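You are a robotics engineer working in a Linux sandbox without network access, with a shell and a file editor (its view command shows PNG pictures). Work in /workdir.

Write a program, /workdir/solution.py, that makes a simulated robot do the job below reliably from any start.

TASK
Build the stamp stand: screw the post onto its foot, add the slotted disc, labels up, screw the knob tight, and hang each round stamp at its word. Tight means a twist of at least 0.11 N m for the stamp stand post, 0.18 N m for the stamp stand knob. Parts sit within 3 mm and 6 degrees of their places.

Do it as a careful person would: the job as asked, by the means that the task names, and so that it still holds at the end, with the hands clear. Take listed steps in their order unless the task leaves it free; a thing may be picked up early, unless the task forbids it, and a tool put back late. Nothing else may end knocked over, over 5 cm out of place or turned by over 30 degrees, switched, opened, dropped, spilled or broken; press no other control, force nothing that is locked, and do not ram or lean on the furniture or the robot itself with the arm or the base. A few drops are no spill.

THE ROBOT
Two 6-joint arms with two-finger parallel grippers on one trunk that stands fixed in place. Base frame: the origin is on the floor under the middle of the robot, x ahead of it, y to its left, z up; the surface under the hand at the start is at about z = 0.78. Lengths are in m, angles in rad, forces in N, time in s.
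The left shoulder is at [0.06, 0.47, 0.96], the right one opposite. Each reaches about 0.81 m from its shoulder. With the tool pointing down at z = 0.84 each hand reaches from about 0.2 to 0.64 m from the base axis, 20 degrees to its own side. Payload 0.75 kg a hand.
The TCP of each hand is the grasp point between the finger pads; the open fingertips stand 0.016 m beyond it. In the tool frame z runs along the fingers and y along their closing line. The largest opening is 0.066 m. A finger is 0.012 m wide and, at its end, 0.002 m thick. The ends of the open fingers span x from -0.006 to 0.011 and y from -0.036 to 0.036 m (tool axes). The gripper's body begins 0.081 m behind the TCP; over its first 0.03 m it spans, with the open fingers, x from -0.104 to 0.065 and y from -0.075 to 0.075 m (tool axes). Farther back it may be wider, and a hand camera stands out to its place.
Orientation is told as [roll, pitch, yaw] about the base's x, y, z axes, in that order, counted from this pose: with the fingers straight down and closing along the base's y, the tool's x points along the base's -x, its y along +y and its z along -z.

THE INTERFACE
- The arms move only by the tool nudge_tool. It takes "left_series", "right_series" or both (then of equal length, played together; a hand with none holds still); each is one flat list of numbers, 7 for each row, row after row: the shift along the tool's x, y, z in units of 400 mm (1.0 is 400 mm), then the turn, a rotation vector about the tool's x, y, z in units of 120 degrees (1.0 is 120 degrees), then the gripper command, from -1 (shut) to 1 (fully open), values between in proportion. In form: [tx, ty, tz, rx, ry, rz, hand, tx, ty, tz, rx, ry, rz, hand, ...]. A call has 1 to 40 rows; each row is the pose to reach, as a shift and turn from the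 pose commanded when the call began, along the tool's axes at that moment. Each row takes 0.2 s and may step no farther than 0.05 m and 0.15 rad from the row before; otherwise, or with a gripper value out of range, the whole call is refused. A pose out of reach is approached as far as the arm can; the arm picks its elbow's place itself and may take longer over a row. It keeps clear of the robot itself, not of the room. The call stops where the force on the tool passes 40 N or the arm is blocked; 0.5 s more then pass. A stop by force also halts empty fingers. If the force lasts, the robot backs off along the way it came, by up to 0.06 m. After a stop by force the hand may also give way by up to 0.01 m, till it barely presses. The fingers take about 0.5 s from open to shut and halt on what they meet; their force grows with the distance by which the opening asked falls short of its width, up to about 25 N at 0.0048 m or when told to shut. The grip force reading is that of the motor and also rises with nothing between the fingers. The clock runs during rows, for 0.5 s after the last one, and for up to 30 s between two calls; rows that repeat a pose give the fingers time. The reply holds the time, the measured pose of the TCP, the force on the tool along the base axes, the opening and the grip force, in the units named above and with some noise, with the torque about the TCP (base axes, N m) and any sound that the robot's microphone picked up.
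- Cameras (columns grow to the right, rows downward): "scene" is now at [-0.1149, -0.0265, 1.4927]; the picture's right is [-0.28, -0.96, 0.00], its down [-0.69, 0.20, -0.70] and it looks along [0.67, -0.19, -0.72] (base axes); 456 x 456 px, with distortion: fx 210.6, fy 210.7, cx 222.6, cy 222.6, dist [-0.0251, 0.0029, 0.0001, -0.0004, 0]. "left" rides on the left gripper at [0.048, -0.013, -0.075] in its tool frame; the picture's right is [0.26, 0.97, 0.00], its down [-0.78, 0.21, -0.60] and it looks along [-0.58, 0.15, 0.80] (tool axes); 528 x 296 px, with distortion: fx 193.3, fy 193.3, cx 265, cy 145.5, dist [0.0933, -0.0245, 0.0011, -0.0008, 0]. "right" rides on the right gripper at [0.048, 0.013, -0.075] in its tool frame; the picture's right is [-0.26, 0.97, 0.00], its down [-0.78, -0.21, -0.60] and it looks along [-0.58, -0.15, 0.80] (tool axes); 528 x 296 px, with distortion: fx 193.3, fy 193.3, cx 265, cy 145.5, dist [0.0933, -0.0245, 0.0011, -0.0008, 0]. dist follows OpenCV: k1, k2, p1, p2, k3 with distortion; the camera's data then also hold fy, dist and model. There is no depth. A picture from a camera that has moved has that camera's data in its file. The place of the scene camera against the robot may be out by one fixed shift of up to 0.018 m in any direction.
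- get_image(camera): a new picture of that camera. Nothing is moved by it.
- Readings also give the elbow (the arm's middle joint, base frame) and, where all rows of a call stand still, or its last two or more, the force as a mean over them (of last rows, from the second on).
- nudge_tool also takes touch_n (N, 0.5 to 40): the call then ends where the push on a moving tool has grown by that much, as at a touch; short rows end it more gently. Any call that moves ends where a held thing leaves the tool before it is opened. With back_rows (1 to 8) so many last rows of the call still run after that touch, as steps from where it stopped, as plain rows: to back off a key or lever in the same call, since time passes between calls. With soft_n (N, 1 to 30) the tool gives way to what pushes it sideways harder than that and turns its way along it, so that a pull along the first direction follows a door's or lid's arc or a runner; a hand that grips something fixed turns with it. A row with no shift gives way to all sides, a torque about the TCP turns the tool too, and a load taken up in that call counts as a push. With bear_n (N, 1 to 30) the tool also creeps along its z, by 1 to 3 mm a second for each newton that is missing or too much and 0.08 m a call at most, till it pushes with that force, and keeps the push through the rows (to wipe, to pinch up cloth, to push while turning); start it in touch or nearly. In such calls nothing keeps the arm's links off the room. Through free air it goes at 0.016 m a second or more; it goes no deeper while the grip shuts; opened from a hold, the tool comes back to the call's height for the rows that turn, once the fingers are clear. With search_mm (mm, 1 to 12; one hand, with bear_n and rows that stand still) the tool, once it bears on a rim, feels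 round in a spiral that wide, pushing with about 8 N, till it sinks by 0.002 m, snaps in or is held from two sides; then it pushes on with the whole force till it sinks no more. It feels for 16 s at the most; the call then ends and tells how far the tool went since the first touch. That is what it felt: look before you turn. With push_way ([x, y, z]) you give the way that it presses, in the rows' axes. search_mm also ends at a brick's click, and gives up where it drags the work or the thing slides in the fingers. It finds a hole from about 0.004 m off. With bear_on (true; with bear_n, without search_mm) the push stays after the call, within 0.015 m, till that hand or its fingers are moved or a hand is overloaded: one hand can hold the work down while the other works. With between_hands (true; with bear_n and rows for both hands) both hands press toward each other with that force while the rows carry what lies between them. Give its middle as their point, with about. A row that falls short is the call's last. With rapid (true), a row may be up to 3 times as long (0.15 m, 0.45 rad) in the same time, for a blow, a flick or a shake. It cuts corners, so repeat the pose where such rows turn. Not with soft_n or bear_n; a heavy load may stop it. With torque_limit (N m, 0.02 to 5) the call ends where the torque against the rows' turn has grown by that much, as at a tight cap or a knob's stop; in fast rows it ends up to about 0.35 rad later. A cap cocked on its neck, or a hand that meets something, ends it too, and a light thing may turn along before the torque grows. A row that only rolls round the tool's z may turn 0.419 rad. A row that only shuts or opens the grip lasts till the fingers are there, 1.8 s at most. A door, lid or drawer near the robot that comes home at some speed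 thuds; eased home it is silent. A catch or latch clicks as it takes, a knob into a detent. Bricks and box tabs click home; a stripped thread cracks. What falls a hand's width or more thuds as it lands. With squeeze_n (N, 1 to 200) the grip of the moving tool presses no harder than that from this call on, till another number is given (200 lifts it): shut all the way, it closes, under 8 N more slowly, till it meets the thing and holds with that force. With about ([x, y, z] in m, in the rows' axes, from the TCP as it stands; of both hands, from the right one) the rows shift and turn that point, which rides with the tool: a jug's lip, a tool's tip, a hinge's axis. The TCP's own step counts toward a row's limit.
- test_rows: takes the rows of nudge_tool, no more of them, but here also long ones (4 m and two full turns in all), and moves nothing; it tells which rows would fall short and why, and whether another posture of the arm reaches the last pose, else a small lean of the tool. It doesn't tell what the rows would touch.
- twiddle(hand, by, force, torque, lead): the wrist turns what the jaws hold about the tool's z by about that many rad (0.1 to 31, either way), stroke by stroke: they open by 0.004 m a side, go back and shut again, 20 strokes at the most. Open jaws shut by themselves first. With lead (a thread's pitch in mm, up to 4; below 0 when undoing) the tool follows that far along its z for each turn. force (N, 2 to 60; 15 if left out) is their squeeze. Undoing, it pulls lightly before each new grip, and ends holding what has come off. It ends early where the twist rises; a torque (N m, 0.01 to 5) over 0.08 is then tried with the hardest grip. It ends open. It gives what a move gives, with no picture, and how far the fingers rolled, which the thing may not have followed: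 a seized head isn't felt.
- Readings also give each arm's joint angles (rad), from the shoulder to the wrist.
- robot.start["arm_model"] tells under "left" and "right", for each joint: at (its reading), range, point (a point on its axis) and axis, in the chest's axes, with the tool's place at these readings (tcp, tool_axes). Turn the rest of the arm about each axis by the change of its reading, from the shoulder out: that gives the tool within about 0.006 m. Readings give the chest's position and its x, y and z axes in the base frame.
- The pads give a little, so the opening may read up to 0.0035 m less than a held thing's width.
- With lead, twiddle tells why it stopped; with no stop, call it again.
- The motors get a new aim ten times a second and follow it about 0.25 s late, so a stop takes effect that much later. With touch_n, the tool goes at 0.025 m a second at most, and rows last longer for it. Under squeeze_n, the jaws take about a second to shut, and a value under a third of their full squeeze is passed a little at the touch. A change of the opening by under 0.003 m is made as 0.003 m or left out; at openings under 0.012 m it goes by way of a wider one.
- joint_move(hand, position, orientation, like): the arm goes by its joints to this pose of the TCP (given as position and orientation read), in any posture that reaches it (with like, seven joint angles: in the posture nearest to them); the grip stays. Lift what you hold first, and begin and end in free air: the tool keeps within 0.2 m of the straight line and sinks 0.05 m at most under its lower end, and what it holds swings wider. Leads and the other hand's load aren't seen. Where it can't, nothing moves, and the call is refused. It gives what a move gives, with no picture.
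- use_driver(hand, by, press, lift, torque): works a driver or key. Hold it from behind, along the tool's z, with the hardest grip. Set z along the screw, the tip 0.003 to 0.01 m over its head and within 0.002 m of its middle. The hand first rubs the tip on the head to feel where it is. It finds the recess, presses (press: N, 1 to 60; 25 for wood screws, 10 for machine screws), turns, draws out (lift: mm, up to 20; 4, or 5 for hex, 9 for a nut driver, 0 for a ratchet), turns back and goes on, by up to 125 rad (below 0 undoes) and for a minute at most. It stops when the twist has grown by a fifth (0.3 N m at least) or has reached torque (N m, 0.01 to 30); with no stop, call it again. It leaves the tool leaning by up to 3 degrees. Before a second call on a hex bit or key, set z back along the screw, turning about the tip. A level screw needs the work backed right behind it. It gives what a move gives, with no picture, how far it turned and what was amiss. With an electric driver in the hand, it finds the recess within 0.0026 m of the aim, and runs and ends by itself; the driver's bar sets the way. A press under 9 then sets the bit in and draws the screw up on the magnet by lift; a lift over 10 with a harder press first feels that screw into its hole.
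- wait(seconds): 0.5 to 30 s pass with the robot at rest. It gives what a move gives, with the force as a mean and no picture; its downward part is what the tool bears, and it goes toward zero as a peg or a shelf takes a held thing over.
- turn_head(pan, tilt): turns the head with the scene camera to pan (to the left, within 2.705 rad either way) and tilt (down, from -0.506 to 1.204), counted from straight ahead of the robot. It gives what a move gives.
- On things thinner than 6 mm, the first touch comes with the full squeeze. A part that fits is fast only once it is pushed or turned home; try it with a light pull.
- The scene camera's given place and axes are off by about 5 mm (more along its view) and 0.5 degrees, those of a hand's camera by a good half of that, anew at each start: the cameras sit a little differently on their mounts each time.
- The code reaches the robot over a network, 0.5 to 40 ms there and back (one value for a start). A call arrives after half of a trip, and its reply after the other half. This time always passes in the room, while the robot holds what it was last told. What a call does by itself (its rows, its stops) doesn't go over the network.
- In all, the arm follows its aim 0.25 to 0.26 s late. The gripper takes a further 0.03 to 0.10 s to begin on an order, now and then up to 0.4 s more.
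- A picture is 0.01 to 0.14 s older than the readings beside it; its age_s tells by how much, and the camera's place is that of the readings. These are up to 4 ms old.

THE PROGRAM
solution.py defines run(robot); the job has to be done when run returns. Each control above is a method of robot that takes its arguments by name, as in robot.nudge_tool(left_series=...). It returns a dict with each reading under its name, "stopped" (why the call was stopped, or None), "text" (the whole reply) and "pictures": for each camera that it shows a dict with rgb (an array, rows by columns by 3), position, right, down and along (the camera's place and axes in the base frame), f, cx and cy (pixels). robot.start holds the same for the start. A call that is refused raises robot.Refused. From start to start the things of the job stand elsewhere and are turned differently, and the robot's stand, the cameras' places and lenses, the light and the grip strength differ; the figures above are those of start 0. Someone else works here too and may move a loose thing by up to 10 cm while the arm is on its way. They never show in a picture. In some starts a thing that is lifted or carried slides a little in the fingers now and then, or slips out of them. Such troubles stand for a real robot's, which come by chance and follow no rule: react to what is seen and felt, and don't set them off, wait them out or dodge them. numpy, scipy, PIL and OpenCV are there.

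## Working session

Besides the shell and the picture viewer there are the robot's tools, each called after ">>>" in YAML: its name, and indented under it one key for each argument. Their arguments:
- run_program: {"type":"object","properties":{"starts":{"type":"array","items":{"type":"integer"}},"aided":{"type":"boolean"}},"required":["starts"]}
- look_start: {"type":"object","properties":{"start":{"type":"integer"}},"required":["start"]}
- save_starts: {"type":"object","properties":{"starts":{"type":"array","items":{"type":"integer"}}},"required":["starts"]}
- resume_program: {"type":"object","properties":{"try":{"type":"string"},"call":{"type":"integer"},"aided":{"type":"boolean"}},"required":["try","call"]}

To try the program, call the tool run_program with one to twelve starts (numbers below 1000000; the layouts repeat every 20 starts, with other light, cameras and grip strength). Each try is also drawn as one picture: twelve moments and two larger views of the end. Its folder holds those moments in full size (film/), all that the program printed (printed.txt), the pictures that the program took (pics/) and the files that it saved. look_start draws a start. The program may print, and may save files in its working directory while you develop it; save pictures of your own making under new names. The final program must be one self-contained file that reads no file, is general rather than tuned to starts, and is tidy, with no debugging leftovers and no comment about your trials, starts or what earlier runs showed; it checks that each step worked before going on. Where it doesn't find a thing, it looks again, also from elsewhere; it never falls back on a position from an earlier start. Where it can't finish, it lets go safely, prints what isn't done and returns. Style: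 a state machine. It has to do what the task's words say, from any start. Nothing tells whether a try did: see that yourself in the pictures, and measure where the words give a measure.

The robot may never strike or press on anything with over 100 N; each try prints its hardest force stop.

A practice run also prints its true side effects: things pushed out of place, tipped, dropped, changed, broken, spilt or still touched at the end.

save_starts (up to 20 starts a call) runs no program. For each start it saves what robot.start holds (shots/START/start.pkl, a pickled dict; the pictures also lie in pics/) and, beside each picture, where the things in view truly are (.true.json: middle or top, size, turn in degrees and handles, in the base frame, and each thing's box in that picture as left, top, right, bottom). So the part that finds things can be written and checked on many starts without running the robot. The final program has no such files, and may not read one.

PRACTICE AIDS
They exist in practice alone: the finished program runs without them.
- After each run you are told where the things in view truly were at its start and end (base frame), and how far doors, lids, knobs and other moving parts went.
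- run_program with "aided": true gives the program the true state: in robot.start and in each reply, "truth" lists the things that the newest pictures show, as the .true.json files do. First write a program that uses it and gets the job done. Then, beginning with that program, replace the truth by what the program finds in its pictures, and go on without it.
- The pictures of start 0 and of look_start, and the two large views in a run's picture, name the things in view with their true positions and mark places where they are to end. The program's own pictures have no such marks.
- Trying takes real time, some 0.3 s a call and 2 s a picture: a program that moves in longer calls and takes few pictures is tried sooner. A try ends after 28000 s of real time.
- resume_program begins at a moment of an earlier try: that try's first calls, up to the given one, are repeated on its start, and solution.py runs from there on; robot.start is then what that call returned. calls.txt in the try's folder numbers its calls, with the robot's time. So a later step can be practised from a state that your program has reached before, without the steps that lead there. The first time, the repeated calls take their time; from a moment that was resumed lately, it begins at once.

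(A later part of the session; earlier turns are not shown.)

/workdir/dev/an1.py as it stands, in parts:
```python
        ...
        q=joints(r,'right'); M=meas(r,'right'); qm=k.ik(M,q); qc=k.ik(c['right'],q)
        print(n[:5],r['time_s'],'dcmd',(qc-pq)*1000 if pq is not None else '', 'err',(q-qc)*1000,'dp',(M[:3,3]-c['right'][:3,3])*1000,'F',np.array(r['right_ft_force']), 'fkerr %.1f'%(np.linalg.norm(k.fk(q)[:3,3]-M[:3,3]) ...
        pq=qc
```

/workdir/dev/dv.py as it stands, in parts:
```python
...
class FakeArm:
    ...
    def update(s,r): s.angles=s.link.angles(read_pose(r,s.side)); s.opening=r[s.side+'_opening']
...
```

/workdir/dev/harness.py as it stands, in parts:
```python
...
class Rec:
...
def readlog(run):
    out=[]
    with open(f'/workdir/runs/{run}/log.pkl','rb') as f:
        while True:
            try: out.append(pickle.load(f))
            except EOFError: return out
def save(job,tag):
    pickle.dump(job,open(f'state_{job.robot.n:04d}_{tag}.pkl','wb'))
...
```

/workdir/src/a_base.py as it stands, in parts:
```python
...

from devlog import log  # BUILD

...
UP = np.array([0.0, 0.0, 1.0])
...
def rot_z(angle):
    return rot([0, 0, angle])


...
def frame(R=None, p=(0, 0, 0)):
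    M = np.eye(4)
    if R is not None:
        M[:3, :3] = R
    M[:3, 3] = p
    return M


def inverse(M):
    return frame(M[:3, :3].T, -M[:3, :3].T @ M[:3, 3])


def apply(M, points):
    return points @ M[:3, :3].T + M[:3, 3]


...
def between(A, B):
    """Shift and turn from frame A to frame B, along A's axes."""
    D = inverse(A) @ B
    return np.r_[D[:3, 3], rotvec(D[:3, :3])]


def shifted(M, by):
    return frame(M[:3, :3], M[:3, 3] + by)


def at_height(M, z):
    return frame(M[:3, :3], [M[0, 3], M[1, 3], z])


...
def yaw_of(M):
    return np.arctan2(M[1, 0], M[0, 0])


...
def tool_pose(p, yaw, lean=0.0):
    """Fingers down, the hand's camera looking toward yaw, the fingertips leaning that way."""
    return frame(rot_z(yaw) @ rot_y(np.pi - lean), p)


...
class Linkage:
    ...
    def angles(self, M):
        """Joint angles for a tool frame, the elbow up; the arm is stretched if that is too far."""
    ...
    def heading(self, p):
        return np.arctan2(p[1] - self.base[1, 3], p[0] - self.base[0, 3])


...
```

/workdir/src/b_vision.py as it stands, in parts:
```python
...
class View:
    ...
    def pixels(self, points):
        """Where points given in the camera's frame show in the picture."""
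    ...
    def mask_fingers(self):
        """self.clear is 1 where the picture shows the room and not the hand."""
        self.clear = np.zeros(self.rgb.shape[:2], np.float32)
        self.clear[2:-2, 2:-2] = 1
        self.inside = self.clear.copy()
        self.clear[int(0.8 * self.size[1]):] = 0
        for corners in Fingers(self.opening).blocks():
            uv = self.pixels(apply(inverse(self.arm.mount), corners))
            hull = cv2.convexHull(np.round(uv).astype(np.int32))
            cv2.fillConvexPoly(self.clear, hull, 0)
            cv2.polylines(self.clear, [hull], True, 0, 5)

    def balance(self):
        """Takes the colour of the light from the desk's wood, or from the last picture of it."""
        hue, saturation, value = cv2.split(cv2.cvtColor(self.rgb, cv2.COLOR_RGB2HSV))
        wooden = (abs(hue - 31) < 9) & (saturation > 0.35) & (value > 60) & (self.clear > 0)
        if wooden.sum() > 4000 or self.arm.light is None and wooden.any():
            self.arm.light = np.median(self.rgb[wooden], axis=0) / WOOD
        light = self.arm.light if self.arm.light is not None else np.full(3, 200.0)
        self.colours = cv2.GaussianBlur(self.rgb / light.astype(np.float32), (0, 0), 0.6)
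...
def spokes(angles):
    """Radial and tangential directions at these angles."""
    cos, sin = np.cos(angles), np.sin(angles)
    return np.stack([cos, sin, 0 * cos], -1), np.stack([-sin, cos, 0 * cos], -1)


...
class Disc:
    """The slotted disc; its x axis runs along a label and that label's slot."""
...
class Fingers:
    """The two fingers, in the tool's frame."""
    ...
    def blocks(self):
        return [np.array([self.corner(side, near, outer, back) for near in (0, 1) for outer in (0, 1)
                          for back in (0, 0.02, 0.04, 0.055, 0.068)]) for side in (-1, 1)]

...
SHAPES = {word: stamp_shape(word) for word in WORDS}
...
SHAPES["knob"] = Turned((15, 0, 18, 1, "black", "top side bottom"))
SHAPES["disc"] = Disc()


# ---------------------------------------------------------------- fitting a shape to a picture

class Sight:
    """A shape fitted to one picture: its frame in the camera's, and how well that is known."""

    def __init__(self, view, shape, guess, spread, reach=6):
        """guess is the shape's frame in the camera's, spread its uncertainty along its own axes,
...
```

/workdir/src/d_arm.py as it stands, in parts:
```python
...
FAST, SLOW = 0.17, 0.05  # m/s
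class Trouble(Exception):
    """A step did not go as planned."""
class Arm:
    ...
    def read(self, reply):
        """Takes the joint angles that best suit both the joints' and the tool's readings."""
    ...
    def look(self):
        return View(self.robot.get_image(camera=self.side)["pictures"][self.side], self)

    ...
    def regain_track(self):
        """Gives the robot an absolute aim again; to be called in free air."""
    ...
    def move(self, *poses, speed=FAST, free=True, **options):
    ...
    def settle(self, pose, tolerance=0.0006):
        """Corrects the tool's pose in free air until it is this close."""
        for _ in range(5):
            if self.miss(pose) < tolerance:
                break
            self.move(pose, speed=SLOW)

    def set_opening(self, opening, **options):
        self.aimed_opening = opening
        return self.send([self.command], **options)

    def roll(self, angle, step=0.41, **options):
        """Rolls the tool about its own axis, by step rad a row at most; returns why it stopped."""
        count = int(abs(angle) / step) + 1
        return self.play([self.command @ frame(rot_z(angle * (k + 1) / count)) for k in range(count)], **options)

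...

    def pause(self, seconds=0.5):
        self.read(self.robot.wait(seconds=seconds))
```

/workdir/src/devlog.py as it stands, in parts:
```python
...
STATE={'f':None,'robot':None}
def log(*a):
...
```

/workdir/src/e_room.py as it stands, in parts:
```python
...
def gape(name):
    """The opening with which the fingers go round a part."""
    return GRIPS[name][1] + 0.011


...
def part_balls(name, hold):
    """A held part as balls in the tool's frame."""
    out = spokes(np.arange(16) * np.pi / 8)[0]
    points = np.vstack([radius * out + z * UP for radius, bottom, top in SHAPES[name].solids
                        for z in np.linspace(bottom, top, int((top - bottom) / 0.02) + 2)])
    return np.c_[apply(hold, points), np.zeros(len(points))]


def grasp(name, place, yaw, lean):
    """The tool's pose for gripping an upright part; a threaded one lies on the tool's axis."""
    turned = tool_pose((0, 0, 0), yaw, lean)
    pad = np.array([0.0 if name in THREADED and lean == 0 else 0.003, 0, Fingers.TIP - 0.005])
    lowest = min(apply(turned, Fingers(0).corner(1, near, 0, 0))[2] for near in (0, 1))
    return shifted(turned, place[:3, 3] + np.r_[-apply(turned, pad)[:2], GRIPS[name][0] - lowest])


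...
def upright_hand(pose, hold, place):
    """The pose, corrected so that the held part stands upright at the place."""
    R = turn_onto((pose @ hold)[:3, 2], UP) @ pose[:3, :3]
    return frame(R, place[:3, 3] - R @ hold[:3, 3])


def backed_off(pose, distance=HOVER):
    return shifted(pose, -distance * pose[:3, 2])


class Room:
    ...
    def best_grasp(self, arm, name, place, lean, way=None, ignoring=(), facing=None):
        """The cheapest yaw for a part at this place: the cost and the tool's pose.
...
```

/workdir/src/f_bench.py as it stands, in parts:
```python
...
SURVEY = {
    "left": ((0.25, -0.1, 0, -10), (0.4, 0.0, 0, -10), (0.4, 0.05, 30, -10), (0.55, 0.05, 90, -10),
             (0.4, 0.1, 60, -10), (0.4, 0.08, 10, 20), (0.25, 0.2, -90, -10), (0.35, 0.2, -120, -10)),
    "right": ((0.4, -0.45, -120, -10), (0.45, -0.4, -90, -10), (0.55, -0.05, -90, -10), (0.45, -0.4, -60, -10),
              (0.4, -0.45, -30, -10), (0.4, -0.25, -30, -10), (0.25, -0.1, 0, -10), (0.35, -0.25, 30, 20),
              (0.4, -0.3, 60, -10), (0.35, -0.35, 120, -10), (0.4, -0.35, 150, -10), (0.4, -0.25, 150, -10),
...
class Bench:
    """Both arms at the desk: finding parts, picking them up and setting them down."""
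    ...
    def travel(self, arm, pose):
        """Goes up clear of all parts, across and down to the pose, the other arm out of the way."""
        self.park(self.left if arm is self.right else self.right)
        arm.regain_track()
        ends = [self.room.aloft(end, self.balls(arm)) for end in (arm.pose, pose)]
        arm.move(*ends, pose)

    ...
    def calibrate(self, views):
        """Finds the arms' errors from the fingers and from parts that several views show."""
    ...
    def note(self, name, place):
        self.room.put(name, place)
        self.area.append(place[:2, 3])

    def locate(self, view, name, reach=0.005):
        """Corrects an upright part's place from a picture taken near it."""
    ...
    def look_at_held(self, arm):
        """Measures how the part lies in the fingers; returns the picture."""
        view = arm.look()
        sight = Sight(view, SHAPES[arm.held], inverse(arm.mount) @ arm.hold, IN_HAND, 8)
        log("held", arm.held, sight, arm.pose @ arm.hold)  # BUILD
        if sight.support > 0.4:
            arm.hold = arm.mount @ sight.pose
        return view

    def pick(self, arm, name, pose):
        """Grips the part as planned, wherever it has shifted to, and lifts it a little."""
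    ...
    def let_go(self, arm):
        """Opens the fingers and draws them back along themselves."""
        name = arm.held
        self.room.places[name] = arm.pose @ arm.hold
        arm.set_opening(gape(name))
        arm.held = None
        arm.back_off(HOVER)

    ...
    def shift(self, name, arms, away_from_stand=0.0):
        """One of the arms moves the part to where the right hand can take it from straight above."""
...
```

>>> resume_program:
  try: "010_start12"
  call: 96
  aided: true

```text
start 12: the program ran to its end; ended at 192 s after 35 calls; force stops 0; side effects: ss post is still touched; picture: runs/011_start12/film.png
truly, at the start (base frame, m): stamp stand foot middle [0.366, -0.201, 0.797], turned 107.0 degrees; slotted disc middle [0.363, -0.493, 0.79], turned -138.0 degrees; void stamp middle [0.401, -0.077, 0.814], turned 22.0 degrees; rush stamp middle [0.388, -0.323, 0.814], turned -73.0 degrees; due stamp middle [0.43, 0.07, 0.814], turned -51.0 degrees; posted stamp middle [0.284, -0.326, 0.814], turned -89.0 degrees; sent stamp middle [0.42, -0.023, 0.814], turned -84.0 degrees; copy stamp middle [0.454, -0.34, 0.814], turned -102.0 degrees; audit stamp middle [0.303, 0.082, 0.814], turned -27.0 degrees; draft stamp middle [0.329, -0.323, 0.814], turned -84.0 degrees; final stamp middle [0.251, -0.033, 0.814], turned -99.0 degrees; credit stamp middle [0.3, -0.024, 0.814], turned 13.0 degrees; stamp stand post middle [0.358, -0.019, 0.838], turned -91.0 degrees; stamp stand knob middle [0.43, 0.193, 0.789], turned -11.0 degrees; seal embosser lever middle [0.609, 0.01, 0.899], turned to -0.0 degrees (shut 0.0, open 50.0); seal embosser middle [0.595, 0.01, 0.824], turned -90.0 degrees
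truly, at the end (base frame, m): stamp stand foot middle [0.367, -0.202, 0.797], turned 100.0 degrees; slotted disc middle [0.363, -0.493, 0.79], turned -138.0 degrees; void stamp middle [0.401, -0.077, 0.814], turned 22.0 degrees; rush stamp middle [0.388, -0.323, 0.814], turned -73.0 degrees; due stamp middle [0.43, 0.07, 0.814], turned -51.0 degrees; posted stamp middle [0.284, -0.326, 0.814], turned -89.0 degrees; sent stamp middle [0.42, -0.023, 0.814], turned -84.0 degrees; copy stamp middle [0.454, -0.34, 0.814], turned -102.0 degrees; audit stamp middle [0.303, 0.082, 0.814], turned -27.0 degrees; draft stamp middle [0.329, -0.323, 0.814], turned -84.0 degrees; final stamp middle [0.251, -0.033, 0.814], turned -99.0 degrees; credit stamp middle [0.3, -0.024, 0.814], turned 13.0 degrees; stamp stand post middle [0.367, -0.202, 0.86], turned 78.0 degrees; stamp stand knob middle [0.43, 0.193, 0.789], turned -11.0 degrees; rubber stamp middle [0.54, -0.26, 0.817], turned -94.0 degrees; rubber stamp middle [0.54, -0.34, 0.817], turned -90.0 degrees
truly, parts that move: seal embosser lever turns from 0 (shut) to 50 (open) degrees: -0 at the start, -0 to -0 on the way, -0 at the end; badge slot punch lever turns from 0 (shut) to 50 (open) degrees: -0 at the start, -0 to -0 on the way, -0 at the end
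tight 98 q6 85.4 0.7 0.21 0.0192 [101.0, 41.0] [] None
tight 99 q6 89.8 3.5 0.24 0.0192 [101.0, 37.0] [] None
tight 100 q6 94.8 1.5 0.18 0.0189 [101.0, 36.0] [] None
tight 101 q6 99.4 0.4 0.17 0.0189 [101.0, 36.0] [] None
tight 102 q6 104.1 -0.4 0.16 0.0192 [101.0, 36.0] [] None
tight 103 q6 108.0 -0.8 0.22 0.0192 [101.0, 36.0] [] None
tight 104 q6 113.0 0.0 0.22 0.0189 [101.0, 36.0] [] None
tight 105 q6 118.1 0.3 0.14 0.0189 [100.0, 36.0] [] None
tight 106 q6 122.1 1.4 0.16 0.0192 [100.0, 36.0] [] None
tight 107 q6 126.9 0.8 0.2 0.0192 [100.0, 36.0] [] None
tight 108 q6 131.0 1.4 0.26 0.0189 [100.0, 36.0] [] None
tight 109 q6 135.7 -0.3 0.19 0.0189 [100.0, 36.0] [] None
wait 110 q6 135.8 -0.8 0.21 0.0189 [100.0, 36.0] [] None
wait 111 q6 135.8 -0.3 0.22 0.0189 [100.0, 36.0] [] None
wait 112 q6 135.8 0.3 0.18 0.0189 [100.0, 36.0] [] None
open 113 q6 136.6 0.3 0.04 0.0309 [100.0, 36.0] [] None
free- 114 q6 131.2 -0.7 0.0 0.0309 [100.0, 36.0] [] None
free+ 115 q6 136.3 0.0 0.01 0.0309 [100.0, 36.0] [] None
free+ 116 q6 142.2 0.9 0.0 0.0309 [100.0, 36.0] [] None
shut 117 q6 142.4 -0.5 0.0 0.0189 [100.0, 36.0] [] None
loosen 118 q6 140.0 -0.3 -0.19 0.0192 [100.0, 36.0] [] None
loosen 119 q6 136.8 0.1 -0.19 0.0192 [100.0, 36.0] [] None
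loosen 120 q6 133.5 -0.5 -0.21 0.0189 [100.0, 39.0] [] None
loosen 121 q6 129.8 -0.3 -0.16 0.0189 [100.0, 43.0] [] None
loosen 122 q6 126.4 -0.4 -0.17 0.0189 [100.0, 46.0] [] None
loosen 123 q6 122.7 -0.6 -0.17 0.0189 [100.0, 50.0] [] None
loosen 124 q6 119.0 0.3 -0.1 0.0189 [100.0, 53.0] [] None
loosen 125 q6 115.5 0.5 -0.12 0.0189 [100.0, 57.0] [] None
loosen 126 q6 111.9 0.4 -0.07 0.0189 [100.0, 60.0] [] None
loosen 127 q6 108.7 -1.0 -0.07 0.0189 [100.0, 64.0] [] None
loosen 128 q6 105.0 0.4 -0.03 0.0189 [100.0, 67.0] [] None
loosen 129 q6 101.6 1.3 -0.07 0.0189 [100.0, 71.0] [] None
loosen 130 q6 98.1 -0.3 -0.02 0.0189 [100.0, 74.0] [] None
loosen 131 q6 94.7 0.5 -0.08 0.0189 [100.0, 78.0] [] None
```

```bash
cd /workdir; python3 - <<'E'
import sys; sys.path.insert(0,'dev')
from harness import *
for run,ns in(('010_start12',(85,86,87,88)),('011_start12',(112,113,114))):
  for n,name,a,r in readlog(run):
    if n in ns: print(n,r['right_position'],r['right_orientation'])
E
python3 - <<'E'
s=open('/workdir/src/b_vision.py').read()
s=s.replace('''        for corners in Fingers(self.opening).blocks():
            uv = self.pixels(apply(inverse(self.arm.mount), corners))
            hull = cv2.convexHull(np.round(uv).astype(np.int32))
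            cv2.fillConvexPoly(self.clear, hull, 0)
            cv2.polylines(self.clear, [hull], True, 0, 5)
''','''        for corners in Fingers(self.opening).blocks():
            self.hide(apply(inverse(self.arm.mount), corners))

    def hide(self, points):
        """Masks the convex body with these points, given in the camera's frame."""
        hull = cv2.convexHull(np.round(self.pixels(points)).astype(np.int32))
        cv2.fillConvexPoly(self.clear, hull, 0)
        cv2.polylines(self.clear, [hull], True, 0, 5)

    def hide_part(self, name, place):
        for points in hoops(name):
            self.hide(apply(inverse(self.camera) @ place, points))
''')
s=s.replace('''SHAPES["disc"] = Disc()
''','''SHAPES["disc"] = Disc()


def hoops(name, spacing=1.0):
    """Points on rings round each cylinder of a part."""
    out = spokes(np.arange(16) * np.pi / 8)[0]
    return [np.vstack([radius * out + z * UP for z in np.linspace(bottom, top, int((top - bottom) / spacing) + 2)])
            for radius, bottom, top in SHAPES[name].solids]
''')
open('/workdir/src/b_vision.py','w').write(s)
s=open('/workdir/src/e_room.py').read()
a=s.index('    out = spokes(np.arange(16)'); b=s.index('    return np.c_[apply(hold')
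s=s[:a]+'    points = np.vstack(hoops(name, 0.02))\n'+s[b:]
open('/workdir/src/e_room.py','w').write(s)
s=open('/workdir/src/f_bench.py').read()
s=s.replace('''            arm.hold = arm.mount @ sight.pose
        return view
''','''            arm.hold = arm.mount @ sight.pose
        view.hide_part(arm.held, arm.pose @ arm.hold)
        return view
''')
open('/workdir/src/f_bench.py','w').write(s)
s=open('/workdir/src/d_arm.py').read()
s=s.replace('''    def pause(self, seconds=0.5):
        self.read(self.robot.wait(seconds=seconds))
''','''    def twist(self, readings=1):
        """The mean torque (N m) with which the hand turns its work clockwise."""
        moments = [self.reply[self.side + "_moment"][2]]
        while len(moments) < readings:
            self.read(self.robot.wait(seconds=0.5))
            moments.append(self.reply[self.side + "_moment"][2])
        return np.mean(moments)
''').rstrip()+'\n'
open('/workdir/src/d_arm.py','w').write(s)
E
cat > src/g_job.py <<'E'
from f_bench import *  # BUILD
# ---------------------------------------------------------------- the stand

# What each part sits on, the height of its seat over that part's base, and of the stud's tip over the seat.
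SEATS = {"post": ("foot", 0.0225, 0.0118), "disc": ("post", 0.084, 0.032), "knob": ("disc", 0.02, 0.012)}
LEAD_IN = 0.007    # how far a part slides onto its stud before the thread takes
PITCH = 0.00125
ROLL_LIMIT = 2.7
TIGHT = {"post": (0.11, 0.19), "knob": (0.18, 0.27)}  # the twist asked, and the twist aimed at
NECK_AT, HEAD_AT = 0.0675, 0.051  # a hung stamp's distance from the post, and its head's underside
ENTRY, LIFTED = 0.0355, 0.0045    # a stamp goes into its slot from this far out, and this much raised


class Job:
    def __init__(self, robot):
        self.robot = robot
        self.bench = Bench(robot)
        self.room, self.arms, self.arm = self.bench.room, self.bench.arms, self.bench.right
        self.done = []

    def survey(self):
        views = [view for arm in self.arms for view in self.bench.views(arm, SURVEY[arm.side])]
        for name, place in self.bench.calibrate(views).items():
            self.bench.note(name, place)

    def fetch(self, name):
        cost, pose = self.room.best_grasp(self.arm, name, self.room.places[name], 0.0)
        if cost > 3:
            self.bench.shift(name, self.arms)
            cost, pose = self.room.best_grasp(self.arm, name, self.room.places[name], 0.0)
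        self.bench.pick(self.arm, name, pose)

    def seat(self, name, raised=0.0):
        base, height, _ = SEATS[name]
        return shifted(self.room.places[base], (height + raised) * UP)

    def upright(self, roll):
        """The hand straight down over the stand, its wrist rolled this far clockwise."""
        foot = self.room.places["foot"][:3, 3]
        return tool_pose(foot, self.arm.linkage.heading(foot) - roll)

    def put_on_stud(self, name, roll):
        """Slides the held part onto its stud, trying beside the first aim where it does not go on."""
        arm, (base, _, stud) = self.arm, SEATS[name]

        def hand(raised):
            return upright_hand(self.upright(roll), arm.hold, self.seat(name, stud + raised))
        self.bench.travel(arm, hand(0.015))
        view = self.bench.look_at_held(arm)
        if name != "disc":
            self.bench.locate(view, base)
        for offset in (0 * UP, *(0.0014 * spokes(np.arange(6) * np.pi / 3)[0])):
            arm.move(shifted(hand(0.003), offset), speed=SLOW)
            arm.settle(shifted(hand(0.003), offset))
            log("over", name, between(shifted(hand(0.003), offset), arm.pose) * 1000, truth(name, base))  # BUILD
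            arm.move(shifted(hand(-LEAD_IN), offset), speed=SLOW / 2, free=False)
            self.bench.look_at_held(arm)
            sunk = (self.seat(name, stud) - arm.pose @ arm.hold)[2, 3]
            log("sunk", sunk * 1000, arm.reply["right_ft_force"], truth(name, base))  # BUILD
            if sunk > LEAD_IN / 2:
                return
        raise Trouble(f"the {name} does not go onto the stud")

    def regrip(self, name, roll):
        arm = self.arm
        arm.set_opening(gape(name))
        arm.regain_track()
        arm.roll(roll - arm.angles[5])
        pose = grasp(name, self.seat(name, self.gap), self.arm.linkage.heading(self.seat(name)[:3, 3]) - roll, 0.0)
        arm.move(pose, speed=SLOW)
        arm.settle(pose, 0.001)
        arm.set_opening(0.0)

    def screw(self, name):
        arm, (needed, aim) = self.arm, TIGHT[name]
        self.gap = SEATS[name][2] - LEAD_IN
        for _ in range(10):
            angle = ROLL_LIMIT - arm.angles[5]
            stopped = arm.roll(angle, torque_limit=0.1)
            log("stroke", stopped, arm.angles[5], arm.twist(), truth(name, "foot", "disc"))  # BUILD
            self.gap = max(self.gap - PITCH * angle / (2 * np.pi), 0)
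            self.regrip(name, -ROLL_LIMIT if not stopped else -1.5)
            if stopped:
                break
        for _ in range(12):
            arm.roll(0.12)
            twist = arm.twist(3)
            log("tighten", twist, truth(name, "foot", "disc"))  # BUILD
            if twist > aim:
                break
        arm.roll(-0.04)
        self.bench.let_go(arm)
        self.room.places[name] = self.seat(name)

    def post(self):
        self.fetch("post")
        self.put_on_stud("post", -ROLL_LIMIT)
        self.screw("post")
        self.bench.travel(self.arm, backed_off(grasp("post", self.seat("post"), yaw_of(self.upright(0)) + np.pi, 0.0), 0.06))
        view = self.arm.look()
        self.bench.locate(view, "post")
        view.hide_part("post", self.room.places["post"])
        self.bench.locate(view, "foot")
        log(truth("post", "foot"))  # BUILD

    def disc(self):
        self.fetch("disc")
        self.put_on_stud("disc", 0.0)
        arm = self.arm
        pose = at_height(arm.pose, (arm.pose + self.seat("disc", -0.001) - arm.pose @ arm.hold)[2, 3])
        arm.move(pose, speed=SLOW / 2, free=False)
        self.bench.let_go(arm)
        self.room.places["disc"] = frame(rot_z(yaw_of(self.room.places["disc"])), self.seat("disc")[:3, 3])
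        self.bench.locate(arm.look(), "disc")
        log(truth("post", "foot", "disc"))  # BUILD

    def knob(self):
        self.fetch("knob")
        self.put_on_stud("knob", -ROLL_LIMIT)
        self.screw("knob")
        self.bench.locate(self.arm.look(), "knob")
        log(truth("post", "foot", "disc", "knob"))  # BUILD
E
cat >> src/devlog.py <<'E'
def truth(*names):
    r=STATE['robot']
    if r is None: return ''
    return '; '.join('%s %s y%d t%d'%(n,[round(c*1000) for c in t['centre']],t['yaw'],t['tilt']) for n in dict.fromkeys(names) for k,t in r.truth.items() if k in(n+' stamp','stamp stand '+n,'slotted '+n))
E
sed -i 's/from devlog import log /from devlog import log, truth /' src/a_base.py
cat > solution.py <<'E'
import sys; sys.path.insert(0,'/workdir/dev')
from harness import *
import devlog
from g_job import *
def run(robot):
    robot=Rec(robot); devlog.STATE.update(f=open('dev.txt','w'),robot=robot)
    job=Job(robot)
    try:
        for step in ('survey','post','disc','knob'): getattr(job,step)(); save(job,step)
    except Exception: print(traceback.format_exc())
    print('t',robot.t,robot.n)
E
python3 -c "
import sys; sys.path.insert(0,'src'); import g_job"
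```

```text
85 [0.3657, -0.2013, 0.8838] [-0.038, -0.012, -2.901]
86 [0.3644, -0.2003, 0.8833] [0.019, 0.035, -0.48]
87 [0.3642, -0.2005, 0.8834] [0.017, 0.035, -0.464]
88 [0.3642, -0.2005, 0.8834] [0.017, 0.035, -0.489]
112 [0.3656, -0.2007, 0.8833] [-0.023, 0.031, -1.689]
113 [0.3655, -0.2008, 0.8832] [-0.024, 0.031, -1.703]
114 [0.3656, -0.2011, 0.8834] [-0.023, 0.031, -1.609]
```

>>> run_program:
  starts: [0,1,12,4]
  aided: true

```text
start 0: the program ran to its end; ended at 249 s after 137 calls; force stops 0; side effects: none; picture: runs/012_start0/film.png
truly, at the start (base frame, m): stamp stand foot middle [0.334, -0.17, 0.797], turned 91.0 degrees; slotted disc middle [0.351, -0.49, 0.79], turned -37.0 degrees; void stamp middle [0.305, -0.077, 0.814], turned -112.0 degrees; rush stamp middle [0.382, -0.266, 0.814], turned -115.0 degrees; due stamp middle [0.387, 0.038, 0.814], turned -161.0 degrees; posted stamp middle [0.268, -0.319, 0.814], turned -77.0 degrees; sent stamp middle [0.383, -0.026, 0.814], turned -148.0 degrees; copy stamp middle [0.46, -0.331, 0.814], turned -96.0 degrees; audit stamp middle [0.268, 0.042, 0.814], turned -114.0 degrees; draft stamp middle [0.366, -0.321, 0.814], turned -105.0 degrees; final stamp middle [0.309, -0.013, 0.814], turned -56.0 degrees; credit stamp middle [0.328, 0.072, 0.814], turned 27.0 degrees; stamp stand post middle [0.356, 0.121, 0.838], turned -62.0 degrees; stamp stand knob middle [0.305, 0.129, 0.789], turned -114.0 degrees; rubber stamp middle [0.54, -0.34, 0.817], turned -90.0 degrees; rubber stamp middle [0.54, -0.26, 0.817], turned -94.0 degrees
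truly, at the end (base frame, m): stamp stand foot middle [0.335, -0.172, 0.797], turned -25.0 degrees; slotted disc middle [0.335, -0.172, 0.897], turned 17.0 degrees; void stamp middle [0.305, -0.077, 0.814], turned -112.0 degrees; rush stamp middle [0.382, -0.266, 0.814], turned -115.0 degrees; due stamp middle [0.387, 0.038, 0.814], turned -161.0 degrees; posted stamp middle [0.268, -0.319, 0.814], turned -77.0 degrees; sent stamp middle [0.383, -0.026, 0.814], turned -148.0 degrees; copy stamp middle [0.46, -0.331, 0.814], turned -96.0 degrees; audit stamp middle [0.268, 0.042, 0.814], turned -114.0 degrees; draft stamp middle [0.366, -0.321, 0.814], turned -105.0 degrees; final stamp middle [0.309, -0.013, 0.814], turned -56.0 degrees; credit stamp middle [0.328, 0.072, 0.814], turned 27.0 degrees; stamp stand post middle [0.335, -0.172, 0.86], turned -46.0 degrees; stamp stand knob middle [0.305, 0.129, 0.789], turned -114.0 degrees; rubber stamp middle [0.54, -0.26, 0.817], turned -94.0 degrees; rubber stamp middle [0.54, -0.34, 0.817], turned -90.0 degrees
truly, parts that move: seal embosser lever turns from 0 (shut) to 50 (open) degrees: -0 at the start, -0 to -0 on the way, -0 at the end; badge slot punch lever turns from 0 (shut) to 50 (open) degrees: -0 at the start, -0 to -0 on the way, -0 at the end; postal scale tare key slides from 0 (shut) to 2 (open) mm: -0 at the start, -0 to -0 on the way, -0 at the end
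Traceback (most recent call last):
  File "solution.py", line 9, in run
    for step in ('survey','post','disc','knob'): getattr(job,step)(); save(job,step)
                                                 ~~~~~~~~~~~~~~~~~^^
  File "/workdir/src/g_job.py", line 118, in knob
    self.fetch("knob")
    ~~~~~~~~~~^^^^^^^^
  File "/workdir/src/g_job.py", line 29, in fetch
    self.bench.shift(name, self.arms)
    ~~~~~~~~~~~~~~~~^^^^^^^^^^^^^^^^^
  File "/workdir/src/f_bench.py", line 174, in shift
    raise Trouble(f"no way to move the {name}")
d_arm.Trouble: no way to move the knob

t 248.8 137

start 1: the program ran to its end; ended at 253 s after 145 calls; force stops 0; side effects: none; picture: runs/012_start1/film.png
truly, at the start (base frame, m): stamp stand foot middle [0.395, -0.201, 0.797], turned -86.0 degrees; slotted disc middle [0.359, -0.538, 0.79], turned 153.0 degrees; void stamp middle [0.255, -0.18, 0.814], turned -66.0 degrees; rush stamp middle [0.4, -0.319, 0.814], turned -72.0 degrees; due stamp middle [0.324, -0.021, 0.814], turned -86.0 degrees; posted stamp middle [0.288, -0.328, 0.814], turned -71.0 degrees; sent stamp middle [0.388, -0.096, 0.814], turned -142.0 degrees; copy stamp middle [0.441, -0.381, 0.814], turned 21.0 degrees; audit stamp middle [0.275, -0.038, 0.814], turned 96.0 degrees; draft stamp middle [0.277, -0.235, 0.814], turned -151.0 degrees; final stamp middle [0.332, -0.096, 0.814], turned -150.0 degrees; credit stamp middle [0.263, 0.022, 0.814], turned 52.0 degrees; stamp stand post middle [0.363, 0.108, 0.838], turned -92.0 degrees; stamp stand knob middle [0.305, 0.105, 0.789], turned -85.0 degrees; rubber stamp middle [0.54, -0.39, 0.817], turned -90.0 degrees; seal embosser lever middle [0.609, -0.04, 0.899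], turned to -0.0 degrees (shut 0.0, open 50.0)
truly, at the end (base frame, m): stamp stand foot middle [0.393, -0.202, 0.797], turned -111.0 degrees; slotted disc middle [0.393, -0.203, 0.897], turned -119.0 degrees; void stamp middle [0.255, -0.18, 0.814], turned -66.0 degrees; rush stamp middle [0.4, -0.319, 0.814], turned -72.0 degrees; due stamp middle [0.324, -0.021, 0.814], turned -86.0 degrees; posted stamp middle [0.288, -0.328, 0.814], turned -71.0 degrees; sent stamp middle [0.388, -0.096, 0.814], turned -142.0 degrees; copy stamp middle [0.441, -0.381, 0.814], turned 21.0 degrees; audit stamp middle [0.275, -0.038, 0.814], turned 96.0 degrees; draft stamp middle [0.277, -0.235, 0.814], turned -151.0 degrees; final stamp middle [0.332, -0.096, 0.814], turned -150.0 degrees; credit stamp middle [0.263, 0.022, 0.814], turned 52.0 degrees; stamp stand post middle [0.393, -0.202, 0.86], turned 5.0 degrees; stamp stand knob middle [0.305, 0.105, 0.789], turned -85.0 degrees; badge slot punch lever middle [0.619, -0.19, 0.893], turned to -0.0 degrees (shut 0.0, open 50.0); rubber stamp middle [0.54, -0.31, 0.817], turned -94.0 degrees
truly, parts that move: seal embosser lever turns from 0 (shut) to 50 (open) degrees: -0 at the start, -0 to -0 on the way, -0 at the end; badge slot punch lever turns from 0 (shut) to 50 (open) degrees: -0 at the start, -0 to -0 on the way, -0 at the end
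Traceback (most recent call last):
  File "solution.py", line 9, in run
    for step in ('survey','post','disc','knob'): getattr(job,step)(); save(job,step)
                                                 ~~~~~~~~~~~~~~~~~^^
  File "/workdir/src/g_job.py", line 114, in disc
    self.bench.locate(arm.look(), "disc")
    ~~~~~~~~~~~~~~~~~^^^^^^^^^^^^^^^^^^^^
  File "/workdir/src/f_bench.py", line 89, in locate
    raise Lost(name)
f_bench.Lost: the disc is not where it was

t 253.2 145

start 12: the program ran to its end; ended at 233 s after 140 calls; force stops 0; side effects: none; picture: runs/012_start12/film.png
truly, at the start (base frame, m): stamp stand foot middle [0.366, -0.201, 0.797], turned 107.0 degrees; slotted disc middle [0.363, -0.493, 0.79], turned -138.0 degrees; void stamp middle [0.401, -0.077, 0.814], turned 22.0 degrees; rush stamp middle [0.388, -0.323, 0.814], turned -73.0 degrees; due stamp middle [0.43, 0.07, 0.814], turned -51.0 degrees; posted stamp middle [0.284, -0.326, 0.814], turned -89.0 degrees; sent stamp middle [0.42, -0.023, 0.814], turned -84.0 degrees; copy stamp middle [0.454, -0.34, 0.814], turned -102.0 degrees; audit stamp middle [0.303, 0.082, 0.814], turned -27.0 degrees; draft stamp middle [0.329, -0.323, 0.814], turned -84.0 degrees; final stamp middle [0.251, -0.033, 0.814], turned -99.0 degrees; credit stamp middle [0.3, -0.024, 0.814], turned 13.0 degrees; stamp stand post middle [0.358, -0.019, 0.838], turned -91.0 degrees; stamp stand knob middle [0.43, 0.193, 0.789], turned -11.0 degrees; seal embosser lever middle [0.609, 0.01, 0.899], turned to -0.0 degrees (shut 0.0, open 50.0); seal embosser middle [0.595, 0.01, 0.824], turned -90.0 degrees
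truly, at the end (base frame, m): stamp stand foot middle [0.365, -0.201, 0.797], turned 79.0 degrees; slotted disc middle [0.366, -0.201, 0.897], turned -71.0 degrees; void stamp middle [0.401, -0.077, 0.814], turned 22.0 degrees; rush stamp middle [0.388, -0.323, 0.814], turned -73.0 degrees; due stamp middle [0.43, 0.07, 0.814], turned -51.0 degrees; posted stamp middle [0.284, -0.326, 0.814], turned -89.0 degrees; sent stamp middle [0.42, -0.023, 0.814], turned -84.0 degrees; copy stamp middle [0.454, -0.34, 0.814], turned -102.0 degrees; audit stamp middle [0.303, 0.082, 0.814], turned -27.0 degrees; draft stamp middle [0.329, -0.323, 0.814], turned -84.0 degrees; final stamp middle [0.251, -0.033, 0.814], turned -99.0 degrees; credit stamp middle [0.3, -0.024, 0.814], turned 13.0 degrees; stamp stand post middle [0.365, -0.201, 0.86], turned 20.0 degrees; stamp stand knob middle [0.43, 0.193, 0.789], turned -11.0 degrees; rubber stamp middle [0.54, -0.26, 0.817], turned -94.0 degrees; badge slot punch lever middle [0.619, -0.14, 0.893], turned to -0.0 degrees (shut 0.0, open 50.0)
truly, parts that move: seal embosser lever turns from 0 (shut) to 50 (open) degrees: -0 at the start, -0 to -0 on the way, -0 at the end; badge slot punch lever turns from 0 (shut) to 50 (open) degrees: -0 at the start, -0 to -0 on the way, -0 at the end
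Traceback (most recent call last):
  File "solution.py", line 9, in run
    for step in ('survey','post','disc','knob'): getattr(job,step)(); save(job,step)
                                                 ~~~~~~~~~~~~~~~~~^^
  File "/workdir/src/g_job.py", line 114, in disc
    self.bench.locate(arm.look(), "disc")
    ~~~~~~~~~~~~~~~~~^^^^^^^^^^^^^^^^^^^^
  File "/workdir/src/f_bench.py", line 89, in locate
    raise Lost(name)
f_bench.Lost: the disc is not where it was

t 233.2 140

start 4: the program ran to its end; ended at 262 s after 161 calls; force stops 0; side effects: none; picture: runs/012_start4/film.png
truly, at the start (base frame, m): stamp stand foot middle [0.437, -0.196, 0.797], turned -46.0 degrees; slotted disc middle [0.463, -0.513, 0.79], turned -167.0 degrees; void stamp middle [0.351, -0.047, 0.814], turned -110.0 degrees; rush stamp middle [0.462, -0.372, 0.814], turned -171.0 degrees; due stamp middle [0.551, 0.026, 0.814], turned -80.0 degrees; posted stamp middle [0.38, -0.33, 0.814], turned -89.0 degrees; sent stamp middle [0.492, -0.034, 0.814], turned -115.0 degrees; copy stamp middle [0.529, -0.345, 0.814], turned 78.0 degrees; audit stamp middle [0.37, 0.054, 0.814], turned -81.0 degrees; draft stamp middle [0.428, -0.326, 0.814], turned -89.0 degrees; final stamp middle [0.425, -0.032, 0.814], turned 94.0 degrees; credit stamp middle [0.427, 0.019, 0.814], turned -96.0 degrees; stamp stand post middle [0.518, 0.078, 0.838], turned -98.0 degrees; stamp stand knob middle [0.459, 0.101, 0.789], turned -104.0 degrees; rubber stamp middle [0.64, -0.34, 0.817], turned -90.0 degrees; blunt pencil middle [0.622, -0.503, 0.784], turned -92.0 degrees
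truly, at the end (base frame, m): stamp stand foot middle [0.443, -0.174, 0.797], turned 139.0 degrees; slotted disc middle [0.463, -0.513, 0.79], turned -167.0 degrees; void stamp middle [0.351, -0.047, 0.814], turned -110.0 degrees; rush stamp middle [0.462, -0.372, 0.814], turned -171.0 degrees; due stamp middle [0.551, 0.026, 0.814], turned -80.0 degrees; posted stamp middle [0.38, -0.33, 0.814], turned -89.0 degrees; sent stamp middle [0.492, -0.034, 0.814], turned -115.0 degrees; copy stamp middle [0.529, -0.345, 0.814], turned 78.0 degrees; audit stamp middle [0.37, 0.054, 0.814], turned -81.0 degrees; draft stamp middle [0.428, -0.326, 0.814], turned -89.0 degrees; final stamp middle [0.425, -0.032, 0.814], turned 94.0 degrees; credit stamp middle [0.427, 0.019, 0.814], turned -96.0 degrees; stamp stand post middle [0.443, -0.174, 0.86], turned -137.0 degrees; stamp stand knob middle [0.459, 0.101, 0.789], turned -104.0 degrees; rubber stamp middle [0.64, -0.26, 0.817], turned -94.0 degrees; rubber stamp middle [0.64, -0.34, 0.817], turned -90.0 degrees
truly, parts that move: seal embosser lever turns from 0 (shut) to 50 (open) degrees: -0 at the start, -0 to -0 on the way, -0 at the end; badge slot punch lever turns from 0 (shut) to 50 (open) degrees: -0 at the start, -0 to -0 on the way, -0 at the end
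Traceback (most recent call last):
  File "solution.py", line 9, in run
    for step in ('survey','post','disc','knob'): getattr(job,step)(); save(job,step)
                                                 ~~~~~~~~~~~~~~~~~^^
  File "/workdir/src/g_job.py", line 101, in post
    self.bench.locate(view, "post")
    ~~~~~~~~~~~~~~~~~^^^^^^^^^^^^^^
  File "/workdir/src/f_bench.py", line 89, in locate
    raise Lost(name)
f_bench.Lost: the post is not where it was

t 262.0 161
```

```bash
cd /workdir; for s in 0 12 4; do echo == $s; grep -v "find\|grip\|opening\|tighten" runs/012_start$s/dev.txt | sed -n '/held post.*/,$p' | tail -n 24 | cut -c1-170 | sed 's/stopped in row/STOP/; s/(right hand).*measured one//'; grep tighten runs/012_start$s/dev.txt | awk '{printf "%s %s/%s; ",$4,$9,$15}'; echo; done; grep "stroke\|over\|sunk" runs/012_start1/dev.txt | cut -c1-170 | sed 's/stopped in row/STOP/; s/(right hand).*measured one//'
```

```text
== 0
[63 129] locate post sup 0.89 n 77 d [-0.2 -0.4 -0.4 -2.5 -0.6  0. ] at [313.7  29.  779.3]
[65 131] locate post sup 0.90 n 77 d [ 0.4 -0.3  0.1 -2.6 -0.1 -0. ] at [314.2  28.7 779.4]
[69 142] held post sup 0.90 n 57 d [-0.2  0.4  0.7  6.7  0.3  0. ] at [ 326.6 -172.4  829.9]
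[69 142] locate foot sup 0.95 n 49 d [ 0.1 -0.8  0.5  6.8 -0.4 -0. ] at [ 325.8 -171.8  780.5]
[72 146] over post [ 0.04 -0.07  0.06  0.97  0.39  2.12] post [333, -170, 875] y69 t0; foot [334, -170, 797] y91 t0
[74 147] held post sup 0.82 n 56 d [-0.2 -0.2 -0.2 -2.6  4.5 -0. ] at [ 326.4 -172.   807.8]
[74 147] sunk 6.982 [2.9, 3.9, 1.5] post [334, -171, 865] y69 t0; foot [334, -171, 797] y91 t0
[75 150] stroke None 2.684 0.02 post [333, -170, 864] y120 t0; foot [333, -171, 797] y91 t0; disc [351, -490, 790] y-37 t0
[80 160] stroke None 2.686 -0.02 post [332, -171, 863] y171 t0; foot [332, -171, 797] y84 t0; disc [351, -490, 790] y-37 t0
[85 171] stroke None 2.686 0.03 post [333, -174, 862] y-137 t0; foot [333, -174, 797] y26 t0; disc [351, -490, 790] y-37 t0
[90 182] stroke None 2.681 0.04 post [331, -174, 861] y-86 t0; foot [331, -174, 797] y-3 t0; disc [351, -490, 790] y-37 t0
[95 194] stroke None 2.681 0.08 post [333, -175, 863] y-23 t3; foot [335, -171, 800] y-18 t3; disc [351, -490, 790] y-37 t0
[101 203] stroke STOP 3  -2.428 -0.21 post [336, -171, 860] y-40 t0
[118 221] locate post sup 0.88 n 77 d [ 0.7 -2.5  0.4  1.9 -2.   0. ] at [ 326.6 -174.3  803.4]
[118 221] locate foot sup 0.96 n 62 d [ 0.8 -2.4  0.1 -1.3  3.7 -0.1] at [ 326.7 -174.2  780.6]
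[118 221] post [335, -172, 860] y-46 t0; foot [335, -172, 797] y-25 t0
[120 226] locate disc sup 1.00 n 115 d [-0.  -1.   0.4  6.  -0.1 -3.3] at [ 340.8 -491.7  780.4]
[122 228] locate disc sup 1.00 n 89 d [ 0.1 -0.3  0.2  6.  -0.   0.3] at [ 340.8 -492.   780.5]
[127 237] held disc sup 0.97 n 85 d [-0.1 -0.3  0.2  5.7 -2.4  5.4] at [ 325.  -176.1  931.9]
[131 242] over disc [-0.52  0.03  0.05 -0.36 -1.78  1.67] disc [335, -172, 932] y16 t0; post [335, -172, 860] y-46 t0
[133 244] held disc sup 0.98 n 85 d [ 0.1  0.1  0.   3.8 -9.4  5.9] at [ 326.7 -173.9  911.8]
[133 244] sunk 7.584 [4.2, 4.0, -0.4] disc [335, -172, 922] y16 t0; post [335, -172, 860] y-46 t0
[137 249] locate disc sup 1.00 n 112 d [ 0.4  0.3 -0.7  0.6 -0.5 12.7] at [ 326.8 -173.8  886.7]
[137 249] post [335, -172, 860] y-46 t0; foot [335, -172, 797] y-25 t0; disc [335, -172, 897] y17 t0
0.02667 y-46/y-25; 0.2167 y-46/y-25; 
== 12
[62 121] over post [ 0.24 -0.05 -0.26  0.76 -1.1   0.23] post [366, -201, 875] y48 t0; foot [366, -201, 797] y107 t0
[64 122] held post sup 0.87 n 57 d [ 0.2 -0.2 -0.6 -1.2  4.4 -0. ] at [ 364.2 -200.1  807.5]
[64 122] sunk 7.267 [3.7, 2.1, 2.1] post [366, -201, 865] y48 t0; foot [366, -201, 797] y107 t0
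[65 126] stroke None 2.691 0.04 post [367, -201, 864] y100 t0; foot [367, -201, 797] y105 t0; disc [363, -493, 790] y-138 t0
[70 136] stroke None 2.684 -0.02 post [364, -200, 863] y152 t0; foot [364, -199, 797] y100 t0; disc [363, -493, 790] y-138 t0
[75 146] stroke None 2.686 -0.01 post [365, -200, 862] y-157 t0; foot [365, -200, 797] y98 t0; disc [363, -493, 790] y-138 t0
[81 157] stroke None 2.681 0.03 post [365, -200, 861] y-105 t0; foot [365, -200, 797] y81 t0; disc [363, -493, 790] y-138 t0
[86 166] stroke STOP 13  1.915 -0.2 post [365, -201, 860] y26 t0; f
[102 185] locate post sup 0.80 n 77 d [-0.3 -0.3 -0.   0.6 -0.9 -0. ] at [ 363.4 -200.5  802.9]
[102 185] locate foot sup 0.96 n 65 d [-0.4 -0.3  0.1  2.5  6.9 -0.3] at [ 363.3 -200.5  780.5]
[102 185] post [365, -201, 860] y20 t0; foot [365, -201, 797] y79 t0
[104 190] locate disc sup 0.99 n 124 d [ 1.3  0.3 -0.5  1.3  1.6 -0.9] at [ 363.2 -492.4  779.5]
[106 192] locate disc sup 0.97 n 95 d [0.1 0.2 0.1 0.3 1.4 1.2] at [ 363.3 -492.3  779.5]
[112 203] held disc sup 0.90 n 92 d [ 0.1  0.   0.2 -1.  -0.  -3.7] at [ 362.3 -202.3  931.3]
[118 210] over disc [-0.08 -0.29 -0.03  1.02  0.72  2.33] disc [365, -202, 932] y-63 t0; post [365, -201, 860] y20 t0
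[120 211] held disc sup 0.26 n 94 d [ -0.4   0.3  -0.7  -4.3 -23.5   6.4] at [ 362.2 -201.   915.7]
[120 211] sunk 2.574 [0.5, 1.2, 6.1] disc [363, -202, 928] y-71 t6; post [365, -201, 860] y20 t0
[126 218] over disc [-0.27 -0.65 -0.26  0.69 -2.61  5.65] disc [366, -202, 933] y-72 t6; post [365, -201, 860] y20 t0
[128 220] held disc sup 0.26 n 94 d [ -0.4   0.4  -0.8  -2.6 -19.    0.9] at [ 364.  -200.4  915.7]
[128 220] sunk 2.429 [2.6, 3.5, 3.0] disc [366, -202, 928] y-71 t6; post [365, -201, 860] y20 t0
[134 227] over disc [ 1.16 -0.3   0.23  1.12  6.54 -1.15] disc [364, -202, 933] y-71 t6; post [365, -201, 860] y20 t0
[136 228] held disc sup 0.25 n 94 d [ -0.3   0.3  -0.8   1.3 -14.7   6.4] at [ 363.8 -199.3  911.1]
[136 228] sunk 7.058 [2.8, 1.5, -0.9] disc [365, -201, 923] y-71 t6; post [365, -201, 860] y20 t0
[140 233] locate disc sup 0.34 n 122 d [ 0.9  0.2 -0.3  3.5 -1.8 -3.4] at [ 363.6 -199.6  886.7]
0.1633 y26/y79; 0.2233 y20/y79; 
== 4
[59 119] held post sup 0.72 n 61 d [ 1.3  1.  -0.1  9.1  3.7  0. ] at [365.   9. 819.]
[64 125] locate post sup 0.85 n 77 d [-0.8  0.8 -1.3  2.9  1.6  0. ] at [369.2   2.8 778.7]
[67 134] locate post sup 0.73 n 77 d [-0.8  1.9  0.3 -1.   3.5  0. ] at [368.4   4.7 779.1]
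[69 136] locate post sup 0.75 n 76 d [ 0.1 -0.1  0.3  0.4  2.6 -0.1] at [368.5   4.6 779.4]
[75 149] held post sup 0.93 n 56 d [ 0.2 -0.3  0.7 -2.7 -0.6  0. ] at [ 436.  -191.1  830.2]
[75 149] locate foot sup 0.89 n 56 d [ 0.1  0.6 -0.4  6.3  3.3  0.2] at [ 436.9 -190.1  779.6]
[78 152] over post [ 0.15 -0.34  0.42 -0.64 -1.45 -1.48] post [437, -196, 875] y20 t0; foot [437, -196, 797] y-46 t0
[80 154] held post sup 0.89 n 55 d [-0.   0.1 -0.2  2.4  5.2  0. ] at [ 436.9 -190.2  806.8]
[80 154] sunk 7.131 [-0.8, 0.1, -0.3] post [437, -196, 865] y20 t0; foot [437, -196, 797] y-46 t0
[81 157] stroke None 2.686 0.04 post [436, -196, 864] y76 t0; foot [436, -197, 797] y-48 t0; disc [463, -513, 790] y-167 t0
[87 168] stroke None 2.681 0.06 post [435, -197, 863] y131 t0; foot [436, -197, 797] y-51 t0; disc [463, -513, 790] y-167 t0
[92 178] stroke None 2.684 0.03 post [437, -200, 862] y-174 t0; foot [437, -200, 797] y-73 t0; disc [463, -513, 790] y-167 t0
[98 189] stroke None 2.681 0.03 post [434, -198, 861] y-118 t0; foot [434, -198, 797] y-114 t0; disc [463, -513, 790] y-167 t0
[105 202] stroke None 2.683 0.05 post [433, -201, 860] y-60 t0; foot [433, -201, 797] y161 t0; disc [463, -513, 790] y-167 t0
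[110 211] stroke STOP 7  -0.3122 -0.11 post [446, -178, 860] y-142 
[161 262] locate post sup 0.26 n 76 d [-2.1  2.  -0.2 -2.  -2.3  0. ] at [ 435.7 -187.5  801.9]
-0.05 y-137/y139; -0.07 y-137/y139; -0.09667 y-137/y139; -0.08333 y-137/y139; -0.07333 y-137/y139; -0.02333 y-137/y139; 0.04 y-137/y139; -0.02 y-137/y139; 0.01 y-137/y139; 0.01333 y-137/y139; 0.05 y-137/y139; 0.09667 y-137/y139; 
[82 155] over post [-0.16 -0.18 -0.34  1.   -1.13  0.74] post [394, -201, 875] y28 t0; foot [395, -201, 797] y-86 t0
[84 157] sunk 5.879 [3.0, 1.4, 0.6] post [395, -201, 865] y28 t0; foot [395, -201, 797] y-86 t0
[85 160] stroke None 2.684 0.03 post [395, -201, 864] y79 t0; foot [395, -201, 797] y-93 t0; disc [359, -538, 790] y153 t0
[91 171] stroke None 2.681 0.08 post [394, -202, 863] y131 t0; foot [394, -201, 797] y-94 t0; disc [359, -538, 790] y153 t0
[97 182] stroke None 2.683 0.03 post [394, -202, 862] y-178 t0; foot [393, -202, 797] y-94 t0; disc [359, -538, 790] y153 t0
[102 192] stroke None 2.687 0.01 post [393, -202, 861] y-127 t0; foot [393, -202, 797] y-96 t0; disc [359, -538, 790] y153 t0
[107 202] stroke STOP 12  1.134 -0.17 post [393, -202, 860] y17 t0;
[139 247] over disc [-0.57  0.12 -0.11  2.98 -2.07 -4.75] disc [394, -202, 932] y-111 t0; post [393, -202, 860] y5 t0
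[141 248] sunk 8.615 [-1.2, -1.0, -3.7] disc [393, -203, 920] y-119 t0; post [393, -202, 860] y5 t0
```

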